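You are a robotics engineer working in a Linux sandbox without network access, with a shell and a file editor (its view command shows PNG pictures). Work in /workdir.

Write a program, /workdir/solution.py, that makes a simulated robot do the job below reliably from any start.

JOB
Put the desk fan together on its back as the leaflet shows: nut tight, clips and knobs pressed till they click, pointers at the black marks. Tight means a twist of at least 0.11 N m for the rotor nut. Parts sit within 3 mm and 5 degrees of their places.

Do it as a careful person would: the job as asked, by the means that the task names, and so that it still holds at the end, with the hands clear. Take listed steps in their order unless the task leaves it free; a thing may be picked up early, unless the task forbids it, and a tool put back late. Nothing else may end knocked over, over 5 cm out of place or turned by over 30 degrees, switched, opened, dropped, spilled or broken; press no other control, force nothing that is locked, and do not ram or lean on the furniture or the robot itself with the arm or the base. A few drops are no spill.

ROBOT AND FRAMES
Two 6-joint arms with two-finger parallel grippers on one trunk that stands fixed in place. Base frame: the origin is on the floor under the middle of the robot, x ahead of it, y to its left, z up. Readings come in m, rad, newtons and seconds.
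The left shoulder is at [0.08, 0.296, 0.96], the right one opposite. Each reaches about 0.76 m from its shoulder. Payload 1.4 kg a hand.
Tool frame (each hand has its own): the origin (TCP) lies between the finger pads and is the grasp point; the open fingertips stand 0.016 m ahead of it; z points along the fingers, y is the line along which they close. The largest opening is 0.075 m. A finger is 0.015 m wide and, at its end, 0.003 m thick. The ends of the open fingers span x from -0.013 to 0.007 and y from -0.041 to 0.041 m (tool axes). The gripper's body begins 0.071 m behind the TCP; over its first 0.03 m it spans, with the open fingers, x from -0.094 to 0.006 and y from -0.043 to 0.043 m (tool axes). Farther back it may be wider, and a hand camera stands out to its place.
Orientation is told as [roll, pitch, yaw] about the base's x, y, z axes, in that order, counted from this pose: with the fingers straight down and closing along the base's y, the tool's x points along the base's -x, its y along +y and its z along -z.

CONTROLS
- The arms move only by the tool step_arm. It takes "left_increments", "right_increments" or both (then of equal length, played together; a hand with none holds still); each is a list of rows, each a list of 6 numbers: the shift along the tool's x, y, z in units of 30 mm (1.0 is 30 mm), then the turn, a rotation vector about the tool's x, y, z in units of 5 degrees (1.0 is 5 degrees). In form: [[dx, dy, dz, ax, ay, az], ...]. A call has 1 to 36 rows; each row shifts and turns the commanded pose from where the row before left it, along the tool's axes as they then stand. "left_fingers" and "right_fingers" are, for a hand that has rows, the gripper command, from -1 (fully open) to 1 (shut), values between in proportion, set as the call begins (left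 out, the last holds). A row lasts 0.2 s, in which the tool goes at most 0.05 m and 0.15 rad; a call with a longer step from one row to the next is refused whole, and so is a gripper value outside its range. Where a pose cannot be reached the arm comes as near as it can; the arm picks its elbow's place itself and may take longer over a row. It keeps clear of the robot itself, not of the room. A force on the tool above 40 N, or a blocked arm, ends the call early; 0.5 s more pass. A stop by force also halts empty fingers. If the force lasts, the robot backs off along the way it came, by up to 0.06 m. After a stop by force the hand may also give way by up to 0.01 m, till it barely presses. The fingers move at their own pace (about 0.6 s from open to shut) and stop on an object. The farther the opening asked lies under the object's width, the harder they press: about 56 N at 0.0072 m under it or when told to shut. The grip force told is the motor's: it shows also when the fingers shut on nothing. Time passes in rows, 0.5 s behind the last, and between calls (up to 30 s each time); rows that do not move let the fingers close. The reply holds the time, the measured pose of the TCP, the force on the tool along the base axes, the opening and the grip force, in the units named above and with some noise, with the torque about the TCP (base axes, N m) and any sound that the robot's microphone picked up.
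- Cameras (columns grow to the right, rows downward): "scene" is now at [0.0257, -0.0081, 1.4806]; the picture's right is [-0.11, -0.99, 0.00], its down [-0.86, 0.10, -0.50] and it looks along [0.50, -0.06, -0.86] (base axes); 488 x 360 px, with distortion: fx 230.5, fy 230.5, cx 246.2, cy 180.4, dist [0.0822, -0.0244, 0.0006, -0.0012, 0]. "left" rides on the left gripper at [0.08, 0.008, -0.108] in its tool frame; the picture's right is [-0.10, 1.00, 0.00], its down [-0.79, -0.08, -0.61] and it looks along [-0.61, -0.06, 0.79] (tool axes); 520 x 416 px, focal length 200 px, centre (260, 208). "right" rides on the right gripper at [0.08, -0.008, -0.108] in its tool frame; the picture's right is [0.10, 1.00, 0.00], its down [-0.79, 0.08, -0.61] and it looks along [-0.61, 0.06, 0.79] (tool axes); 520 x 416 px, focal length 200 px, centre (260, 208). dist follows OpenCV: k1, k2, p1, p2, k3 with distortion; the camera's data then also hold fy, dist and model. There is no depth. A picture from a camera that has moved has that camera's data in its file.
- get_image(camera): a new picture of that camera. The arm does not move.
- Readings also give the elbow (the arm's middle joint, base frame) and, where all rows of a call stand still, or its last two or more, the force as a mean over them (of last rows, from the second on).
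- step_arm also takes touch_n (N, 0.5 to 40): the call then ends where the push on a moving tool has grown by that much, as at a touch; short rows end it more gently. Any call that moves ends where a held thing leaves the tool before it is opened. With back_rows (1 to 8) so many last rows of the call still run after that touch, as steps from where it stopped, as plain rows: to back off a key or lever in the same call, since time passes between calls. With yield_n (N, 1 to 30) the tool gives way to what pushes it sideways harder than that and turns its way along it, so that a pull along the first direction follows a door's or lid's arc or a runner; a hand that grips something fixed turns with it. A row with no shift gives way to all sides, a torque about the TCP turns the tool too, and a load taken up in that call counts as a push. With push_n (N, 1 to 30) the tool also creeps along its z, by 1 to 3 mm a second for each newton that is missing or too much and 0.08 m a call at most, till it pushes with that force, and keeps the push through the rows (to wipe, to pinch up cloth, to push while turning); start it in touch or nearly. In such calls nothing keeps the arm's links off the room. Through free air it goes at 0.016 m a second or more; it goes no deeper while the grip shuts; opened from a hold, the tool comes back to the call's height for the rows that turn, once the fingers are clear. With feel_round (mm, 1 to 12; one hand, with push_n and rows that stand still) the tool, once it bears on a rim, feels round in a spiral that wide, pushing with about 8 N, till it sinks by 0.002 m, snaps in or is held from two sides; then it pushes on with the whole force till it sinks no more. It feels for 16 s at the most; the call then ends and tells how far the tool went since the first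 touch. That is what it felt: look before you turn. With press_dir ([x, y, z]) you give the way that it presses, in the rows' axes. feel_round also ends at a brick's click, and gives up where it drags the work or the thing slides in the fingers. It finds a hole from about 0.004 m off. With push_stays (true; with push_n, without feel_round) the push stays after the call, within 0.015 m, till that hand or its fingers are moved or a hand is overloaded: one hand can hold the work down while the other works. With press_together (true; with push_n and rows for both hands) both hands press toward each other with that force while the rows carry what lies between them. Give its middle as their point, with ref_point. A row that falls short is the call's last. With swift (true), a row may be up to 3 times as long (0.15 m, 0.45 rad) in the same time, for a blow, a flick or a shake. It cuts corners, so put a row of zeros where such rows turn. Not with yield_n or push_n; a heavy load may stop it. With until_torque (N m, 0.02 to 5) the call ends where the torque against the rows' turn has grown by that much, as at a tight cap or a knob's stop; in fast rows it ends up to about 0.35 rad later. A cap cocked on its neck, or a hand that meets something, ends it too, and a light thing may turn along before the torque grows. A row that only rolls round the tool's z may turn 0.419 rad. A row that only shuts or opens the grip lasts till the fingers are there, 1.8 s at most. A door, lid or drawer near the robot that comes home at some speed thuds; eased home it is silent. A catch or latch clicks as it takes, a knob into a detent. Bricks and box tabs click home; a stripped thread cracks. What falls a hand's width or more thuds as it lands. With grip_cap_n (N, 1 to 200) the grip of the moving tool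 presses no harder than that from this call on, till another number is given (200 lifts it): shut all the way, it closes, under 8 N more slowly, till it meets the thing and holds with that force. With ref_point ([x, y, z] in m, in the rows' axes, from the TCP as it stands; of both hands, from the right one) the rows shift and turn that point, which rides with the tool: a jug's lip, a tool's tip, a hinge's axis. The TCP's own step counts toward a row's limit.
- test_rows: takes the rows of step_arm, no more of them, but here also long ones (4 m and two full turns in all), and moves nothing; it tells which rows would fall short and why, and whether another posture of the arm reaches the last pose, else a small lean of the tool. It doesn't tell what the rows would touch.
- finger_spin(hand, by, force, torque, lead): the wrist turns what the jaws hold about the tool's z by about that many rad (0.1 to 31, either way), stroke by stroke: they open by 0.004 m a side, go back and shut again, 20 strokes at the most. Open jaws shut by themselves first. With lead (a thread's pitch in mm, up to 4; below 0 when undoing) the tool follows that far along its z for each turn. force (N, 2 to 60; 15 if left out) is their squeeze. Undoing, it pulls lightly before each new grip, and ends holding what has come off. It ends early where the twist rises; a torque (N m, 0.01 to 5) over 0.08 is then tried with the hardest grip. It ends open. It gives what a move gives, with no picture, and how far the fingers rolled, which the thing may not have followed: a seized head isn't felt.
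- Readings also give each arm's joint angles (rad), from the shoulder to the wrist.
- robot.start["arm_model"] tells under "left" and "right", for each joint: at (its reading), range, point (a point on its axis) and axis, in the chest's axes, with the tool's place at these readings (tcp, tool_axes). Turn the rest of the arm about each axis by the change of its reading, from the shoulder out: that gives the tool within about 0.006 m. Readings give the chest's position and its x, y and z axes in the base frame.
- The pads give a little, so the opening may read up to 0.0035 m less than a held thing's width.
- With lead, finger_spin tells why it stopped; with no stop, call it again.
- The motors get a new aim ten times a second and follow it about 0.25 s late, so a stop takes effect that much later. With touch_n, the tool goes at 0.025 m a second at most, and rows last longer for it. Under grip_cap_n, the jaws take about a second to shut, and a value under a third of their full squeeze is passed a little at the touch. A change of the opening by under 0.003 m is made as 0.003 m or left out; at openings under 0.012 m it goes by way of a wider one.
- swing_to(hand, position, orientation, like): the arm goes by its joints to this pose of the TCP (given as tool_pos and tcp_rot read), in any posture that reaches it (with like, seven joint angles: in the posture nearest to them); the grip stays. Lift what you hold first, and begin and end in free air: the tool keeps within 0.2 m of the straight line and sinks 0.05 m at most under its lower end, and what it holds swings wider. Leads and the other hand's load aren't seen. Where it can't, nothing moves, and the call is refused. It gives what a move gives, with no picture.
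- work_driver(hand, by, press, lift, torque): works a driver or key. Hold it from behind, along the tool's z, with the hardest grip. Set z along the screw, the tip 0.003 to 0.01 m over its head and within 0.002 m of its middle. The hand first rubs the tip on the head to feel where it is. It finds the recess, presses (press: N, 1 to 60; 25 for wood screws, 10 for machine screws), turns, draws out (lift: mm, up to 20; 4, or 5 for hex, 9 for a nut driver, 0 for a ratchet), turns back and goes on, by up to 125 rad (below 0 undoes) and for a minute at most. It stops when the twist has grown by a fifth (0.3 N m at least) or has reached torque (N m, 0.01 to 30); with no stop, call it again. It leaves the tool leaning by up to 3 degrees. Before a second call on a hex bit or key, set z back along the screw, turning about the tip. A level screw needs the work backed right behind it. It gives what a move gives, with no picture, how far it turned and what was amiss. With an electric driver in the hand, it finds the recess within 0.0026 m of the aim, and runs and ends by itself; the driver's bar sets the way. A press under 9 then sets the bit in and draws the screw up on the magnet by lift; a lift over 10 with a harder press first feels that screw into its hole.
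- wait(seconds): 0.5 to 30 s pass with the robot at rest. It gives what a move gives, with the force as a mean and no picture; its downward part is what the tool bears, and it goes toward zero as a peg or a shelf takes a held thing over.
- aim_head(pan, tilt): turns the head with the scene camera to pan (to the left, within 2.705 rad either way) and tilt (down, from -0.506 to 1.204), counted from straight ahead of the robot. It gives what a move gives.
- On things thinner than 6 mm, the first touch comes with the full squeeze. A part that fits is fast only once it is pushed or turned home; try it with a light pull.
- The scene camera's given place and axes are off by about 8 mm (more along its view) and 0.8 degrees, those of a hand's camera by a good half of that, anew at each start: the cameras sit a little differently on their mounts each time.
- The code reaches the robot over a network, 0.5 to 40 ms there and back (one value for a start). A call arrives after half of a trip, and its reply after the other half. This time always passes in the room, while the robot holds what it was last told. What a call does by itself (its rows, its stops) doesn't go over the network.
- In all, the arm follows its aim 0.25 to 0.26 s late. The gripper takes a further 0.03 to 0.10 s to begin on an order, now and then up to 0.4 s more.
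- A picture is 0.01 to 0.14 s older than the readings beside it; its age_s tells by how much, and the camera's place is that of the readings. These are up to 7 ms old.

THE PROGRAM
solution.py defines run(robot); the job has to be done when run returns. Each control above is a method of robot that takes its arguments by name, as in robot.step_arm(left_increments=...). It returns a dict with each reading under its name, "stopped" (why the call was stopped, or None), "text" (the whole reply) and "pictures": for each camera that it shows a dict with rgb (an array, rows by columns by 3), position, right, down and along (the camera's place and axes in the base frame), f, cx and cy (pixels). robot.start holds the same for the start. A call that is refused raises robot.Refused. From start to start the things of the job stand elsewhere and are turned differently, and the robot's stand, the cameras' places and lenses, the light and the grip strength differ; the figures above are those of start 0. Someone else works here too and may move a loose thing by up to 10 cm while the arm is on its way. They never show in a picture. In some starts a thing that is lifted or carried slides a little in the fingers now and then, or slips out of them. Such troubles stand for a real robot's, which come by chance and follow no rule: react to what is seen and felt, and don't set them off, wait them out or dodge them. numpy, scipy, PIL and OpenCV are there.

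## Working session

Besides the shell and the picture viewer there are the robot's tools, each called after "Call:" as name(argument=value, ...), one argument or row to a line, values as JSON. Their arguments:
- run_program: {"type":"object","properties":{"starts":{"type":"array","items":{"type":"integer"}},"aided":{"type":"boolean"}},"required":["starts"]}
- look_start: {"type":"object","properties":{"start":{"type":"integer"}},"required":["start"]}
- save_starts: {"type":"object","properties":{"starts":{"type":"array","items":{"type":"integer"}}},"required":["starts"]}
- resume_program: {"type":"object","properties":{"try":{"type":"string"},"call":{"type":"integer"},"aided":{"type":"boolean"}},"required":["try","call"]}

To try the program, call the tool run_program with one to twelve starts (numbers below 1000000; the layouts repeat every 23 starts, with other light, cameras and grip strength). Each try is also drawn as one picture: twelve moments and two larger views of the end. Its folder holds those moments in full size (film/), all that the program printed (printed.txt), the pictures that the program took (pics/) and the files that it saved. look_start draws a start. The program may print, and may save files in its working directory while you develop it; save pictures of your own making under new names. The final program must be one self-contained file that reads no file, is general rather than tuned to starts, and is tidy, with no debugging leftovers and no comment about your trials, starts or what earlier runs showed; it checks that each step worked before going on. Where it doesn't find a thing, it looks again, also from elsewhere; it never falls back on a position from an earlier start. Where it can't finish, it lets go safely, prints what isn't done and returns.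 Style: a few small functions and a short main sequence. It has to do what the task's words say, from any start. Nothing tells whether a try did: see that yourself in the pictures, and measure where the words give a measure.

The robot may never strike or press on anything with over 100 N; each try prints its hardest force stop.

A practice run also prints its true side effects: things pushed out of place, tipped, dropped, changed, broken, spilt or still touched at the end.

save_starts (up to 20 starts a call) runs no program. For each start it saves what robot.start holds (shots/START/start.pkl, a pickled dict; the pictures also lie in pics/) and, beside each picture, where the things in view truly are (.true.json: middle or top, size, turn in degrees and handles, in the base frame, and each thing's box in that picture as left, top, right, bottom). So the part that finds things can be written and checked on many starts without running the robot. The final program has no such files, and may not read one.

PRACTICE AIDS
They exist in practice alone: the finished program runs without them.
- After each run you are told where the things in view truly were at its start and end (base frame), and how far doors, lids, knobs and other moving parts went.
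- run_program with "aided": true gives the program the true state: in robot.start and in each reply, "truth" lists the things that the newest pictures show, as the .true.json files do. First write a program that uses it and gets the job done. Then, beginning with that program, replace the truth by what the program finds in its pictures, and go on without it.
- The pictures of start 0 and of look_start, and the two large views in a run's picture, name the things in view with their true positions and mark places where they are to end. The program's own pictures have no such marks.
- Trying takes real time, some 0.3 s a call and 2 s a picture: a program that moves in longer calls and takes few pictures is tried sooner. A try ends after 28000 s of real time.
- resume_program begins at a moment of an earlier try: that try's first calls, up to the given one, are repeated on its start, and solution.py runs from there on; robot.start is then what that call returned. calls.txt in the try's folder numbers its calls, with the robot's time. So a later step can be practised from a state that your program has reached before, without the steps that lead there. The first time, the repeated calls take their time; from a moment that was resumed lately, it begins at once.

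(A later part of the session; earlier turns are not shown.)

```bash
cd /workdir && ls src && wc -l src/* && cat src/a*
```

```text
a_math.py
b_vision.py
c_models.py
d_arm.py
e_bench.py
f_plan.py
g_hands.py
h_steps.py
   81 src/a_math.py
  171 src/b_vision.py
  278 src/c_models.py
  230 src/d_arm.py
  135 src/e_bench.py
  130 src/f_plan.py
  342 src/g_hands.py
  226 src/h_steps.py
 1593 total
"""Put the desk fan together on its back: rotor, nut, grille, four clips and two knobs.

The arms are soft and their readings are off, so the hand cameras do the measuring: edge models of the fingers, the
case and the parts are fitted to their pictures, and every move near the case is made relative to the case as just seen.
Poses are 4 x 4 matrices; lengths are in m, angles in rad and forces in N.
"""
import copy
from collections import namedtuple
from functools import partial
from itertools import product, takewhile

import cv2
import numpy as np
from numpy.lib.stride_tricks import sliding_window_view
from numpy.linalg import inv, norm
from scipy.spatial.transform import Rotation

# ---- Poses ----

UP = np.array([0.0, 0.0, 1.0])
DOWN = np.diag([-1.0, 1.0, -1.0])


def pose(R, p=(0, 0, 0)):
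    T = np.eye(4)
    T[:3, :3], T[:3, 3] = R, p
    return T


def turn(vector):
    return cv2.Rodrigues(np.asarray(vector, float))[0]


def angle(R):
    return Rotation.from_matrix(R[:3, :3]).as_rotvec()


def upright(p, yaw=0.0):
    return pose(turn(yaw * UP), p)


def shift(p):
    return pose(np.eye(3), p)


def spin(yaw):
    return pose(turn(yaw * UP))


def nudge(x):
    return pose(turn(x[3:]), x[:3])


def twist(T):
    return np.r_[T[:3, 3], angle(T)]


def apply(T, P):
    return np.asarray(P) @ T[:3, :3].T + T[:3, 3]


def gap_to(A, B):
    """Shift and turn from pose A to pose B, in the base's axes."""
    return np.r_[B[:3, 3] - A[:3, 3], angle(B[:3, :3] @ A[:3, :3].T)]


def moved(T, x):
    return pose(turn(x[3:]) @ T[:3, :3], T[:3, 3] + x[:3])


def yaw_of(T):
    return np.arctan2(T[1, 0], T[0, 0])


def wrap(a, period=2 * np.pi):
    return (a + period / 2) % period - period / 2


def attitude(heading, tilt):
    """Fingers leaning forward by tilt along the heading, closing level."""
    return turn(heading * UP) @ turn([0, -tilt, 0]) @ DOWN
```

```bash
cd /workdir && cat -n src/g*
```

```text
     1	
     2	
     3	TRAVEL = 0.135
     4	REACH = 0.7
     5	# Tool poses for the left arm, mirrored for the right: x, y, height above the board, heading and tilt in degrees.
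     6	PARKED = (0.33, 0.36, 0.25, 0, 10)
     7	LOOKOUTS = [(0.44, 0.28, 0.24, 0, 15), (0.48, 0.12, 0.23, -35, 15), (0.52, 0.27, 0.16, 0, 20), (0.5, 0.4, 0.17, 10, 15),
     8	            (0.58, 0.2, 0.16, -10, 28), (0.42, 0.3, 0.15, 0, 3), (0.42, 0.15, 0.15, -25, 3)]
     9	
    10	
    11	def over(bench, arm, x, y, z, heading, tilt):
    12	    side = 1 if arm is bench.left else -1
    13	    return pose(attitude(side * np.radians(heading), np.radians(tilt)), (x, side * y, bench.level + z))
    14	
    15	
    16	def lift(bench, arm):
    17	    arm.rise(bench.level + TRAVEL)
    18	
    19	
    20	def is_parked(bench, arm):
    21	    return norm(gap_to(arm.pose, over(bench, arm, *PARKED))[:3]) < 0.04
    22	
    23	
    24	def park(bench, arm):
    25	    if not is_parked(bench, arm):
    26	        lift(bench, arm)
    27	        arm.move(over(bench, arm, *PARKED), 0.035)
    28	
    29	
    30	def go_above(bench, arm, T, **options):
    31	    """Travel to above the tool pose T, with the other arm out of the way."""
    32	    park(bench, bench.right if arm is bench.left else bench.left)
    33	    if is_parked(bench, arm):
    34	        arm.swing(arm.command)
    35	    lift(bench, arm)
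    36	    arm.move(arm.drawn_back(shift(max(bench.level + TRAVEL - T[2, 3], 0) * UP) @ T), 0.03, **options)
    37	
    38	
    39	def distance(a, b):
    40	    return norm((a.pose - b.pose)[:2, 3])
    41	
    42	
    43	def note(bench, part):
    44	    bench.loose = [other for other in bench.loose if distance(other, part) > part.kind.extent + 0.005] + [part]
    45	
    46	
    47	def note_parts(bench, view, kinds):
    48	    """Add what the view shows of these kinds to the loose parts."""
    49	    view = view.without(apply(bench.case, CASE_HULL))
    50	    for kind in kinds:
    51	        clear = view
    52	        for other in bench.loose:
    53	            if other.kind.period and other.kind is not kind:
    54	                clear = clear.without(apply(other.pose, hull(other.kind)))
    55	        places = [place for place in spots(clear, kind, bench.level) if min(arm.reach(place) for arm in bench.arms) < REACH]
    56	        for part in find_parts(clear, kind, places)[::-1]:
    57	            note(bench, part)
    58	
    59	
    60	def note_fallen(bench, view, kind):
    61	    """Add a part that has fallen onto the case."""
    62	    view = bench.without_fitted(view)
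    63	    places = [place for place in spots(view, kind, bench.level + CASE_TOP) if beside_case(apply(inv(bench.case), place)) < 0]
    64	    for part in find_parts(view, kind, places)[:1]:
    65	        note(bench, part)
    66	
    67	
    68	def lying(bench, kind):
    69	    return [part for part in bench.loose if part.kind is kind]
    70	
    71	
    72	def search(bench, kind):
    73	    """Look from one place after another till a part of that kind shows: first round the case, then on top of it."""
    74	    arms = sorted(bench.arms, key=lambda arm: -arm.pose[0, 3])
    75	    for fallen, arm, lookout in product((False, True), arms, [None] + LOOKOUTS):
    76	        if lookout:
    77	            go_above(bench, arm, over(bench, arm, *lookout))
    78	        view = bench.look(arm)
    79	        if fallen:
    80	            note_fallen(bench, view, kind)
    81	        else:
    82	            note_parts(bench, view, [other for other in (ROTOR, GRILLE) if other is not kind and lying(bench, other)] + [kind])
    83	        say("  search", arm.side, lookout, len(lying(bench, kind)))  #dev
    84	        if lying(bench, kind):
    85	            return
    86	    raise Trouble(f"no {kind.name} is to be seen")
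    87	
    88	
    89	def drag_case(bench, goal):
    90	    """Slide the case over the board by its wall."""
    91	    for attempt in range(5):
    92	        span = gap_to(bench.case, goal) * [1, 1, 0, 0, 0, 1]
    93	        if norm(span[:2]) < (0.008 if attempt else 0.015) and abs(span[5]) < (0.1 if attempt else 0.25):
    94	            return
    95	        count = int(max(norm(span[:2]) / 0.015, abs(span[5]) / 0.09)) + 1
    96	        path = [moved(bench.case, span * t / count) for t in range(count + 1)]
    97	        arm, grip, count = plan_drag(bench, path)
    98	        say("drag", arm.side, count, len(path), mm(twist(grip)))  #dev
    99	        go_above(bench, arm, bench.case @ grip, opening=0.044)
   100	        bench.watch(arm)
   101	        arm.move(shift(0.04 * UP) @ bench.case @ grip)
   102	        bench.watch(arm)
   103	        arm.move(bench.case @ grip, 0.012)
   104	        arm.grip(0)
   105	        if 0.012 < arm.gap < 0.024:
   106	            goals = [arm.aim(T @ grip) for T in path[1:count]]
   107	            arm.lead(np.vstack([np.linspace(a, b, 3)[1:] for a, b in zip([arm.q] + goals, goals)]))
   108	            for _ in range(2):
   109	                arm.follow([arm.command + np.clip(goals[-1] - arm.q, -0.04, 0.04)])
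   110	            arm.press(0)
   111	            found = arm.pose @ inv(grip)
   112	            bench.case = upright(np.r_[found[:2, 3], bench.level], yaw_of(found))
   113	        bench.loosen(0.006, 0.06)
   114	        arm.grip(0.044)
   115	        lift(bench, arm)
   116	        bench.watch(arm)
   117	        say(" case", mm(gap_to(goal, bench.case)))  #dev
   118	
   119	
   120	def look_round(bench, arm, kind):
   121	    """Look from above for a part that isn't where it was."""
   122	    lift(bench, arm)
   123	    note_parts(bench, bench.look(arm), [kind])
   124	    return Mishap(f"the {kind.name} isn't where it was")
   125	
   126	
   127	def pick(bench, arm, part, tool, seat):
   128	    """Take a loose part, looking at it first from where the hand doesn't shade it and then from close by."""
   129	    kind = part.kind
   130	    go_above(bench, arm, tool @ shift([0.04, 0, -0.1]), opening=opening_for(kind))
   131	    view = bench.look(arm)
   132	    bench.loose = [other for other in bench.loose if other is not part]
   133	    near = [place for place in spots(view, kind, part.pose[2, 3]) if norm(place - part.pose[:3, 3]) < 0.04]
   134	    say("  above", len(near), len(find_parts(view, kind, near, True)))  #dev
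   135	    part = (find_parts(view, kind, near, True) + [part])[0]
   136	    go_above(bench, arm, tool)
   137	    for _ in range(3):
   138	        cost, tool = plan_pick(bench, arm, part, seat)
   139	        if cost == np.inf:
   140	            note(bench, part)
   141	            raise Mishap(f"the {kind.name} has to be taken another way")
   142	        say("pick", kind.name, arm.side, round(cost, 2), mm(twist(part.pose)), np.degrees([arm.swerve(tool), np.arccos(-tool[2, 2])]).round())  #dev
   143	        arm.move(shift(0.03 * UP) @ tool, 0.02)
   144	        view = bench.look(arm)
   145	        fit = fit_lying(view, kind, part.pose[:3, 3], (10, 6, 3, 2, 2))
   146	        show(view, fit)  #dev
   147	        say("  refit", fit.good, fit.count, round(fit.share, 2), mm(gap_to(part.pose, view.pose @ fit.pose)))  #dev
   148	        if not (fit.good and looks_like(view, kind, fit.pose)):
   149	            raise look_round(bench, arm, kind)
   150	        before, part = part, Part(kind, view.pose @ fit.pose)
   151	        if distance(before, part) < 0.008 and norm((before.pose - part.pose)[:2, 2]) < 0.1:
   152	            break
   153	    arm.settle(shift((part.pose - before.pose)[:3, 3]) @ tool)
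   154	    arm.grip(0)
   155	    arm.kind, arm.held = kind, inv(arm.pose) @ part.pose
   156	    say("  gap", arm.gap, arm.force, mm(gap_to(inv(tool) @ before.pose, arm.held))[:3])  #dev
   157	    arm.held[1, 3] = 0
   158	    lift(bench, arm)
   159	
   160	
   161	def take(bench, kind, seat):
   162	    """Pick up the part of that kind that is best placed to go to the seat. Returns the arm that holds it."""
   163	    if not lying(bench, kind):
   164	        search(bench, kind)
   165	    pairs = [(arm, part) for arm in bench.arms for part in lying(bench, kind) if arm.reach(part.pose[:3, 3]) < REACH]
   166	    for onward in (bench.case @ seat, None):
   167	        cost, tool, arm, part = min(((*plan_pick(bench, *pair, onward), *pair) for pair in pairs), key=lambda plan: plan[0], default=[np.inf] * 4)
   168	        if cost < np.inf:
   169	            pick(bench, arm, part, tool, onward)
   170	            return arm
   171	    bench.loose = [part for part in bench.loose if part.kind is not kind]
   172	    raise Mishap(f"the {kind.name} is out of reach")
   173	
   174	
   175	def release(arm):
   176	    """Let go without dragging on the part, and back off to where the camera sees it well."""
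   177	    kind, arm.kind = arm.kind, None
   178	    arm.press(0)
   179	    arm.grip(opening_for(kind))
   180	    arm.rise(arm.pose[2, 3] + 0.03, 0.012)
   181	
   182	
   183	def check_hold(arm, view):
   184	    """Measure how the part lies in the fingers. It may have slid or turned between the pads."""
   185	    pads = lever(arm.held, GRIP_POINT)
   186	    spreads = np.array([[1, 0.3, 1, 5, 10, 5], [4, 0.3, 4, 5, 100, 10]]) / 1000
   187	    spin = np.diag([0, 0, 0, 0, 0, 0.04 * bool(arm.kind.period)]) ** 2
   188	    near, far = (fit_part(view, arm.kind, inv(arm.mount) @ arm.held, pads * spread ** 2 @ pads.T + spin, reaches, lit=False)
   189	                 for spread, reaches in zip(spreads, [(4, 3, 2, 2), (14, 8, 4, 3, 2)]))
   190	    fit = far if far.count > 1.25 * near.count + 2 else near
   191	    show(view, fit)  #dev
   192	    say("  hold", fit is far, fit.good, near.count, far.count, round(fit.share, 2), mm(gap_to(arm.held, arm.mount @ fit.pose)))  #dev
   193	    if fit.good:
   194	        arm.held = arm.mount @ fit.pose
   195	
   196	
   197	def carry(bench, arm, T, pace=0.012):
   198	    """Move the held part to the pose T in the case's frame."""
   199	    arm.move(bench.case @ T @ inv(arm.held), pace)
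   200	
   201	
   202	def off(bench, arm, T):
   203	    """How far the held part is from the pose T in the case's frame."""
   204	    return gap_to(T, inv(bench.case) @ arm.pose @ arm.held)[:3]
   205	
   206	
   207	def hover(bench, arm, T):
   208	    """Hold the part just above the pose T. The joints have play, so it may take several moves."""
   209	    for _ in range(3):
   210	        carry(bench, arm, shift(0.012 * UP) @ T)
   211	        bench.watch(arm)
   212	        say("  hover", mm(off(bench, arm, T)))  #dev
   213	        if norm(off(bench, arm, T)[:2]) < 0.001:
   214	            return
   215	
   216	
   217	def touch(bench, arm, T):
   218	    """Set the held part down on the pose T with a light push, and look."""
   219	    carry(bench, arm, shift(-0.003 * UP) @ T, 0.004)
   220	    arm.press(6)
   221	    bench.loosen(0.001, 0.01)
   222	    return bench.watch(arm)
   223	
   224	
   225	def gauge(bench, arm, rest):
   226	    """Stand the held part on the peg beside its hole. At that known height the camera tells just how it lies in the hand."""
   227	    sideways = (rest @ inv(arm.held))[:3, 1]
   228	    beside = shift(0.007 * sideways) @ rest
   229	    hover(bench, arm, beside)
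   230	    view = touch(bench, arm, beside)
   231	    miss = off(bench, arm, beside)
   232	    eye, part = inv(bench.case) @ view.pose, inv(bench.case) @ arm.pose @ arm.held
   233	    ray = part[:3, 3] - eye[:3, 3]
   234	    guess = shift(-ray * miss[2] / ray[2]) @ part
   235	    fit = fit_part(view, arm.kind, inv(eye) @ guess, [0.002, 0.002, 0.00005, 0.005, 0.005, 0.001], lit=False)
   236	    show(view, fit, bench.last)  #dev
   237	    say("  gauge", fit.good, fit.count, round(fit.share, 2), mm(miss), mm(gap_to(part, eye @ fit.pose))[:3], rel(arm.kind, rest))  #dev
   238	    if fit.good and fit.share > 0.65 and abs(miss[2]) < 0.005 and abs(miss @ sideways) < 0.003:
   239	        arm.held = arm.mount @ fit.pose
   240	    arm.rise(arm.pose[2, 3] + 0.012, 0.012)
   241	
   242	
   243	def engage(bench, arm, seat, entry, sink):
   244	    """Bring the held part down over its seat till it has sunk in below the height of the entry. Returns the seat as it is turned."""
   245	    cost, T = plan_place(bench, arm, arm.kind, arm.held, bench.case @ seat)
   246	    if cost == np.inf:
   247	        raise Mishap(f"the {arm.kind.name} has to be taken another way")
   248	    seat = inv(bench.case) @ T
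   249	    rest = shift((entry - seat[2, 3]) * UP) @ seat
   250	    go_above(bench, arm, T @ inv(arm.held))
   251	    check_hold(arm, bench.watch(arm))
   252	    lead = np.zeros(3)
   253	    for attempt in range(9):
   254	        if attempt % 3 == 0:
   255	            carry(bench, arm, shift(0.025 * UP) @ rest, 0.02)
   256	            check_hold(arm, bench.watch(arm))
   257	            if arm.kind is NUT or (attempt and not arm.kind.period):
   258	                gauge(bench, arm, rest)
   259	        aim = shift(lead + circle(0, 0.0012, 3)[0][attempt % 3] * (attempt > 3)) @ rest
   260	        hover(bench, arm, aim)
   261	        touch(bench, arm, aim)
   262	        miss = off(bench, arm, rest)
   263	        lead[:2] -= 0.5 * (off(bench, arm, aim) + lead)[:2]
   264	        say("  peck", attempt, mm(miss), arm.force, rel(arm.kind, rest))  #dev
   265	        if miss[2] > -sink and norm(miss[:2]) < 0.003 and not arm.clicked:
   266	            arm.press(13)
   267	            bench.loosen(0.001, 0.01)
   268	            bench.watch(arm)
   269	            say("  firm", attempt, mm(off(bench, arm, rest)), arm.force, rel(arm.kind, rest))  #dev
   270	        if off(bench, arm, rest)[2] < -sink or arm.clicked:
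   271	            return seat
   272	        arm.rise(arm.pose[2, 3] + 0.012, 0.012)
   273	    raise Mishap(f"the {arm.kind.name} doesn't go on")
   274	
   275	
   276	def examine(bench, arm, kind, seat):
   277	    """How a part that should be on its seat lies, in the case's frame; None if it isn't there."""
   278	    view = bench.watch(arm)
   279	    sideways = 0.003 if kind.period else 0.0004
   280	    fit = fit_part(view, kind, inv(view.pose) @ bench.case @ seat, [sideways, sideways, 0.004, 10 * sideways, 10 * sideways, 0.1], (8, 5, 3, 2, 2))
   281	    found = inv(bench.case) @ view.pose @ fit.pose
   282	    show(view, fit, bench.last)  #dev
   283	    say("  examine", fit.good, fit.count, round(fit.share, 2), mm(gap_to(seat, found)), rel(kind, seat))  #dev
   284	    if fit.good and kind in KNOBS:
   285	        return found @ spin(pointer_line(view, kind, fit.pose))
   286	    return found if fit.good else None
   287	
   288	
   289	def regrip(bench, kind, seat):
   290	    """Take hold of a part that stands on its peg, a little higher than usual. Returns the arm, or None if the part is gone."""
   291	    raised = shift(0.002 * UP) @ seat
   292	    cost, tool, arm = cheapest((*plan_pick(bench, arm, Part(kind, bench.case @ raised)), arm) for arm in bench.arms)
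   293	    if cost == np.inf:
   294	        raise Trouble(f"the {kind.name} on its peg is out of reach")
   295	    arm.held = inv(tool) @ bench.case @ raised
   296	    go_above(bench, arm, tool, opening=opening_for(kind))
   297	    bench.watch(arm)
   298	    carry(bench, arm, shift(0.03 * UP) @ seat)
   299	    if examine(bench, arm, kind, seat) is None:
   300	        return None
   301	    arm.settle(bench.case @ raised @ inv(arm.held))
   302	    arm.grip(0)
   303	    arm.kind = kind
   304	    return arm
   305	
   306	
   307	def stroke(arm, kind, tools, push, **options):
   308	    """Come down on a mounted part, turn it along the tool poses while pushing on it, and let go. Returns whether it met a stop."""
   309	    path = [arm.aim(T) for T in tools[1:]]
   310	    arm.settle(tools[0])
   311	    arm.grip(0)
   312	    arm.kind = kind
   313	    arm.press(push)
   314	    stopped = arm.lead(path, push, **options)
   315	    release(arm)
   316	    return bool(stopped)
   317	
   318	
   319	def put_aside(bench, arm):
   320	    """Stand the held part on the board."""
   321	    lift(bench, arm)
   322	    cost, T = plan_put_aside(bench, arm)
   323	    if cost == np.inf:
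   324	        raise Trouble(f"there is no place for the {arm.kind.name}")
   325	    go_above(bench, arm, T @ inv(arm.held))
   326	    check_hold(arm, bench.look(arm))
   327	    arm.move(shift(0.015 * UP) @ T @ inv(arm.held), 0.02)
   328	    arm.move(shift(-0.003 * UP) @ T @ inv(arm.held), 0.004)
   329	    arm.press(6)
   330	    note(bench, Part(arm.kind, T))
   331	    release(arm)
   332	
   333	
   334	def empty(bench, arm):
   335	    """Let go of what the hand holds: where it is if it has clicked home, else on the board."""
   336	    if arm.holds:
   337	        arm.press(0)
   338	        if arm.clicked:
   339	            release(arm)
   340	        else:
   341	            put_aside(bench, arm)
   342	    arm.kind = None
```

```bash
cd /workdir && cat -n src/h*
```

```text
     1	
     2	
     3	def locate_case(bench):
     4	    """Find the case with the head's camera, turning the head if need be."""
     5	    for pan, tilt in ((0, 0.85), (0, 1.0), (0.3, 0.85), (-0.3, 0.85)):
     6	        bench.robot.aim_head(pan=pan, tilt=tilt)
     7	        if bench.find_case():
     8	            return
     9	    raise Trouble("the case isn't to be seen")
    10	
    11	
    12	def survey(bench):
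    13	    """Find the case and the parts, and learn where the cameras and the arms truly are."""
    14	    for arm in bench.arms:
    15	        arm.swing(arm.aim(over(bench, arm, *PARKED)))
    16	    locate_case(bench)
    17	    for arm in bench.arms[::-1]:
    18	        calibrated, sightings = False, 0
    19	        for lookout in LOOKOUTS:
    20	            go_above(bench, arm, over(bench, arm, *lookout), opening=0.075)
    21	            calibrated = calibrated or bench.calibrate(arm)
    22	            before, view = bench.case, bench.look(arm)
    23	            bench.loose = [Part(kind, bench.case @ inv(before) @ T) for kind, T in bench.loose]
    24	            note_parts(bench, view, KINDS)
    25	            sightings += view.sighted
    26	            say(" survey", arm.side, calibrated, view.sighted, bench.last.count, round(bench.last.share, 2), mm(twist(bench.case)))  #dev
    27	            if calibrated and sightings >= 2 and lookout is not LOOKOUTS[1]:
    28	                break
    29	        else:
    30	            raise Mishap(f"the {arm.side} camera doesn't show the case")
    31	    bench.home = bench.case
    32	    say(" loose", *["%s %s" % (part.kind.name, mm(twist(part.pose))[[0, 1, 2, 3, 4]].round().astype(int)) for part in bench.loose])  #dev
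    33	
    34	
    35	def pull_case(bench):
    36	    """Bring the case near enough for the wrist to turn freely over the fan's shaft."""
    37	    drag_case(bench, upright(bench.home[:3, 3] + [-0.085, -0.005, 0]))
    38	
    39	
    40	def turn_case(bench):
    41	    """Turn the case so that its knob shafts are in the left arm's reach, with all pegs over the board."""
    42	    drag_case(bench, upright(bench.home[:3, 3] + [-0.044, 0.01, 0], np.pi / 2))
    43	
    44	
    45	def lay_in(bench, kind, seat, entry):
    46	    """Put on a part that sits by its own weight."""
    47	    arm = take(bench, kind, seat)
    48	    seat = engage(bench, arm, seat, entry, 0.004)
    49	    if entry > seat[2, 3] + 0.01:
    50	        touch(bench, arm, seat)
    51	    release(arm)
    52	    bench.loosen(0.002, 0.02)
    53	    found = examine(bench, arm, kind, seat)
    54	    if found is None:
    55	        raise Mishap(f"the {kind.name} isn't on its seat")
    56	    if norm((found - seat)[:3, 3]) > 0.003 or norm(found[:2, 2]) > 0.05:
    57	        note(bench, Part(kind, bench.case @ found))
    58	        raise Mishap(f"the {kind.name} doesn't sit flat")
    59	
    60	
    61	def fit_rotor(bench):
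    62	    pull_case(bench)
    63	    lay_in(bench, ROTOR, ROTOR_SEAT, THREAD_TOP)
    64	
    65	
    66	def start_nut(bench):
    67	    """Set the nut on the thread and give it its first turn."""
    68	    arm = take(bench, NUT, NUT_SEAT)
    69	    engage(bench, arm, NUT_SEAT, THREAD_TOP, 0.0012)
    70	    axis = shift((arm.pose @ arm.held)[:3, 3])
    71	    tools = [axis @ spin(-yaw) @ inv(axis) @ arm.pose for yaw in np.arange(0.08, 1.3, 0.08)]
    72	    bench.nut_on = True
    73	    arm.lead([arm.q] + [arm.aim(T) for T in takewhile(lambda T: easy(arm, T), tools)], 6, until_torque=0.16)
    74	    release(arm)
    75	
    76	
    77	def fit_nut(bench):
    78	    """Screw the nut down stroke by stroke. Pushing on it keeps the case from turning along.
    79	
    80	    A stroke that ends by torque is followed by a short one without that limit. If the whole case then turns, the nut is tight.
    81	    """
    82	    pull_case(bench)
    83	    if not bench.nut_on:
    84	        start_nut(bench)
    85	    middle = shift(0.0025 * UP) @ NUT_SEAT
    86	    home = (bench.case @ middle)[:3, 3]
    87	    arm, tilt, headings = plan_turning(bench, NUT, home, 3.2)
    88	    grips = [grip_pose(NUT, heading, tilt) for heading in headings]
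    89	    say("turning", arm.side, len(grips), np.degrees(tilt))  #dev
    90	    if norm(arm.pose[:2, 3] - home[:2]) > 0.03:
    91	        go_above(bench, arm, shift(home) @ grips[len(grips) // 2], opening=opening_for(NUT))
    92	    stopped = proved = False
    93	    for _ in range(int(60 / (headings[0] - headings[-1]))):
    94	        first = len(grips) // 2 if stopped or proved else 0
    95	        for grip in (grips[len(grips) // 2], grips[first]):
    96	            arm.move(shift(home + 0.025 * UP) @ grip)
    97	        bench.loosen(0.004, 0.1)
    98	        yaw = yaw_of(bench.case)
    99	        found = examine(bench, arm, NUT, middle)
   100	        if found is None:
   101	            raise Mishap("the nut isn't to be seen on the thread")
   102	        if proved and wrap(yaw_of(bench.case) - yaw) < -0.08:
   103	            if found[2, 3] > NUT_SEAT[2, 3] + 0.002:
   104	                raise Trouble("the nut is stuck on the thread")
   105	            return
   106	        drift = (bench.case @ middle)[:3, 3] - home
   107	        if stopped:
   108	            stroke(arm, NUT, [shift(home + drift) @ grip for grip in grips[first:first + 3]], 10)
   109	            stopped, proved = False, True
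   110	        else:
   111	            tools = [shift(home + drift * share) @ grip for share, grip in zip(np.linspace(1, 0, len(grips) - first), grips[first:])]
   112	            stopped, proved = stroke(arm, NUT, tools, 15, until_torque=0.16), False
   113	    raise Mishap("the nut doesn't get tight")
   114	
   115	
   116	def fit_grille(bench):
   117	    turn_case(bench)
   118	    lay_in(bench, GRILLE, GRILLE_SEAT, CASE_TOP)
   119	
   120	
   121	def press_home(bench, arm):
   122	    """Press the part in the hand down its peg, harder and harder till it clicks, and let go."""
   123	    name = arm.kind.name
   124	    for force in (14, 19, 23, 27):
   125	        if not arm.clicked:
   126	            arm.press(force)
   127	    say("  pressed", arm.heard, arm.force)  #dev
   128	    release(arm)
   129	    bench.loosen(0.003, 0.03)
   130	    if not arm.clicked:
   131	        raise Mishap(f"the {name} doesn't click")
   132	
   133	
   134	def snap_on(bench, kind, peg):
   135	    """Put a clip or a knob on its peg and press it home. After a mishap it may stand there already, or have clicked."""
   136	    if not (bench.left.clicked or bench.right.clicked):
   137	        arm = regrip(bench, kind, seat_on(peg)) if peg in bench.on_pegs else None
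   138	        if arm is None:
   139	            bench.on_pegs.pop(peg, None)
   140	            arm = take(bench, kind, seat_on(peg))
   141	            engage(bench, arm, seat_on(peg), PEG_TOP, 0.003)
   142	        bench.on_pegs[peg] = kind
   143	        press_home(bench, arm)
   144	    bench.on_pegs[peg] = kind
   145	
   146	
   147	def point_knob(bench, kind, shaft):
   148	    """Turn a knob till its pointer is at the mark, along the case's x axis. Pushing on it keeps the case from turning along."""
   149	    seat = seat_on(shaft)
   150	    arm, tilt, headings = plan_turning(bench, kind, (bench.case @ seat)[:3, 3], 1.7)
   151	    middle, span = np.mean(headings), headings[0] - headings[-1]
   152	    for attempt in range(8):
   153	        above = shift((bench.case @ seat)[:3, 3] + 0.03 * UP)
   154	        if norm((arm.pose - above)[:2, 3]) > 0.03:
   155	            go_above(bench, arm, above @ grip_pose(kind, middle, tilt), opening=opening_for(kind))
   156	        arm.move(above @ grip_pose(kind, middle, tilt))
   157	        found = examine(bench, arm, kind, seat)
   158	        if found is None:
   159	            raise Mishap(f"the {kind.name}'s pointer isn't to be seen")
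   160	        error = yaw_of(found)
   161	        say("  pointer", np.degrees(error).round(1))  #dev
   162	        if abs(error) < np.radians(2):
   163	            return
   164	        arc = np.linspace(0.5, -0.5, int(min(abs(error), span) / 0.1) + 3) * np.clip(error, -span, span)
   165	        arm.move(above @ grip_pose(kind, middle + arc[0], tilt))
   166	        bench.watch(arm)
   167	        stroke(arm, kind, [shift((bench.case @ seat)[:3, 3]) @ grip_pose(kind, middle + yaw, tilt) for yaw in arc], 13)
   168	        bench.loosen(0.002, 0.02)
   169	    raise Mishap(f"the {kind.name}'s pointer doesn't stay at the mark")
   170	
   171	
   172	def recover(bench):
   173	    """Empty the hands, lift them, and make sure of where the case is."""
   174	    arm = max(bench.arms, key=lambda arm: arm.pose[0, 3])
   175	    empty(bench, arm)
   176	    arm.press(0)
   177	    arm.grip(max(arm.gap, 0.044))
   178	    lift(bench, arm)
   179	    if not bench.look(arm).sighted:
   180	        go_above(bench, arm, over(bench, arm, *LOOKOUTS[1]))
   181	        if not bench.look(arm).sighted:
   182	            park(bench, arm)
   183	            locate_case(bench)
   184	
   185	
   186	def persist(bench, step, *args):
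   187	    """Do a step, and try again after a mishap."""
   188	    bench.left.heard = bench.right.heard = ""
   189	    for attempt in range(7):
   190	        try:
   191	            if attempt:
   192	                recover(bench)
   193	            return step(bench, *args)
   194	        except (Mishap, bench.robot.Refused) as mishap:
   195	            print(f"Trying again: {mishap}.")
   196	            say("MISHAP", mishap)  #dev
   197	    raise Trouble("it failed too often")
   198	
   199	
   200	def withdraw(bench):
   201	    """Set down what is still held, and take both hands clear."""
   202	    for arm in bench.arms:
   203	        try:
   204	            empty(bench, arm)
   205	            park(bench, arm)
   206	        except (Trouble, bench.robot.Refused) as trouble:
   207	            print(f"The {arm.side} hand stays where it is: {trouble}.")
   208	
   209	
   210	STEPS = [("survey", survey), ("rotor", fit_rotor), ("nut", fit_nut), ("grille", fit_grille),
   211	         *((f"clip {i + 1}", snap_on, CLIP, pin) for i, pin in enumerate(PINS)),
   212	         ("blue knob", snap_on, BLUE_KNOB, SHAFTS[0]), ("blue pointer", point_knob, BLUE_KNOB, SHAFTS[0]),
   213	         ("orange knob", snap_on, ORANGE_KNOB, SHAFTS[1]), ("orange pointer", point_knob, ORANGE_KNOB, SHAFTS[1])]
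   214	
   215	
   216	def run(robot):
   217	    bench = Bench(robot)
   218	    for i, (name, *step) in enumerate(STEPS):
   219	        try:
   220	            persist(bench, *step)
   221	        except (Trouble, robot.Refused) as trouble:
   222	            print(f"Stopped at the {name}: {trouble}. Not done: {', '.join(step[0] for step in STEPS[max(i, 1):])}.")
   223	            break
   224	    else:
   225	        print("The fan is put together.")
   226	    withdraw(bench)
```

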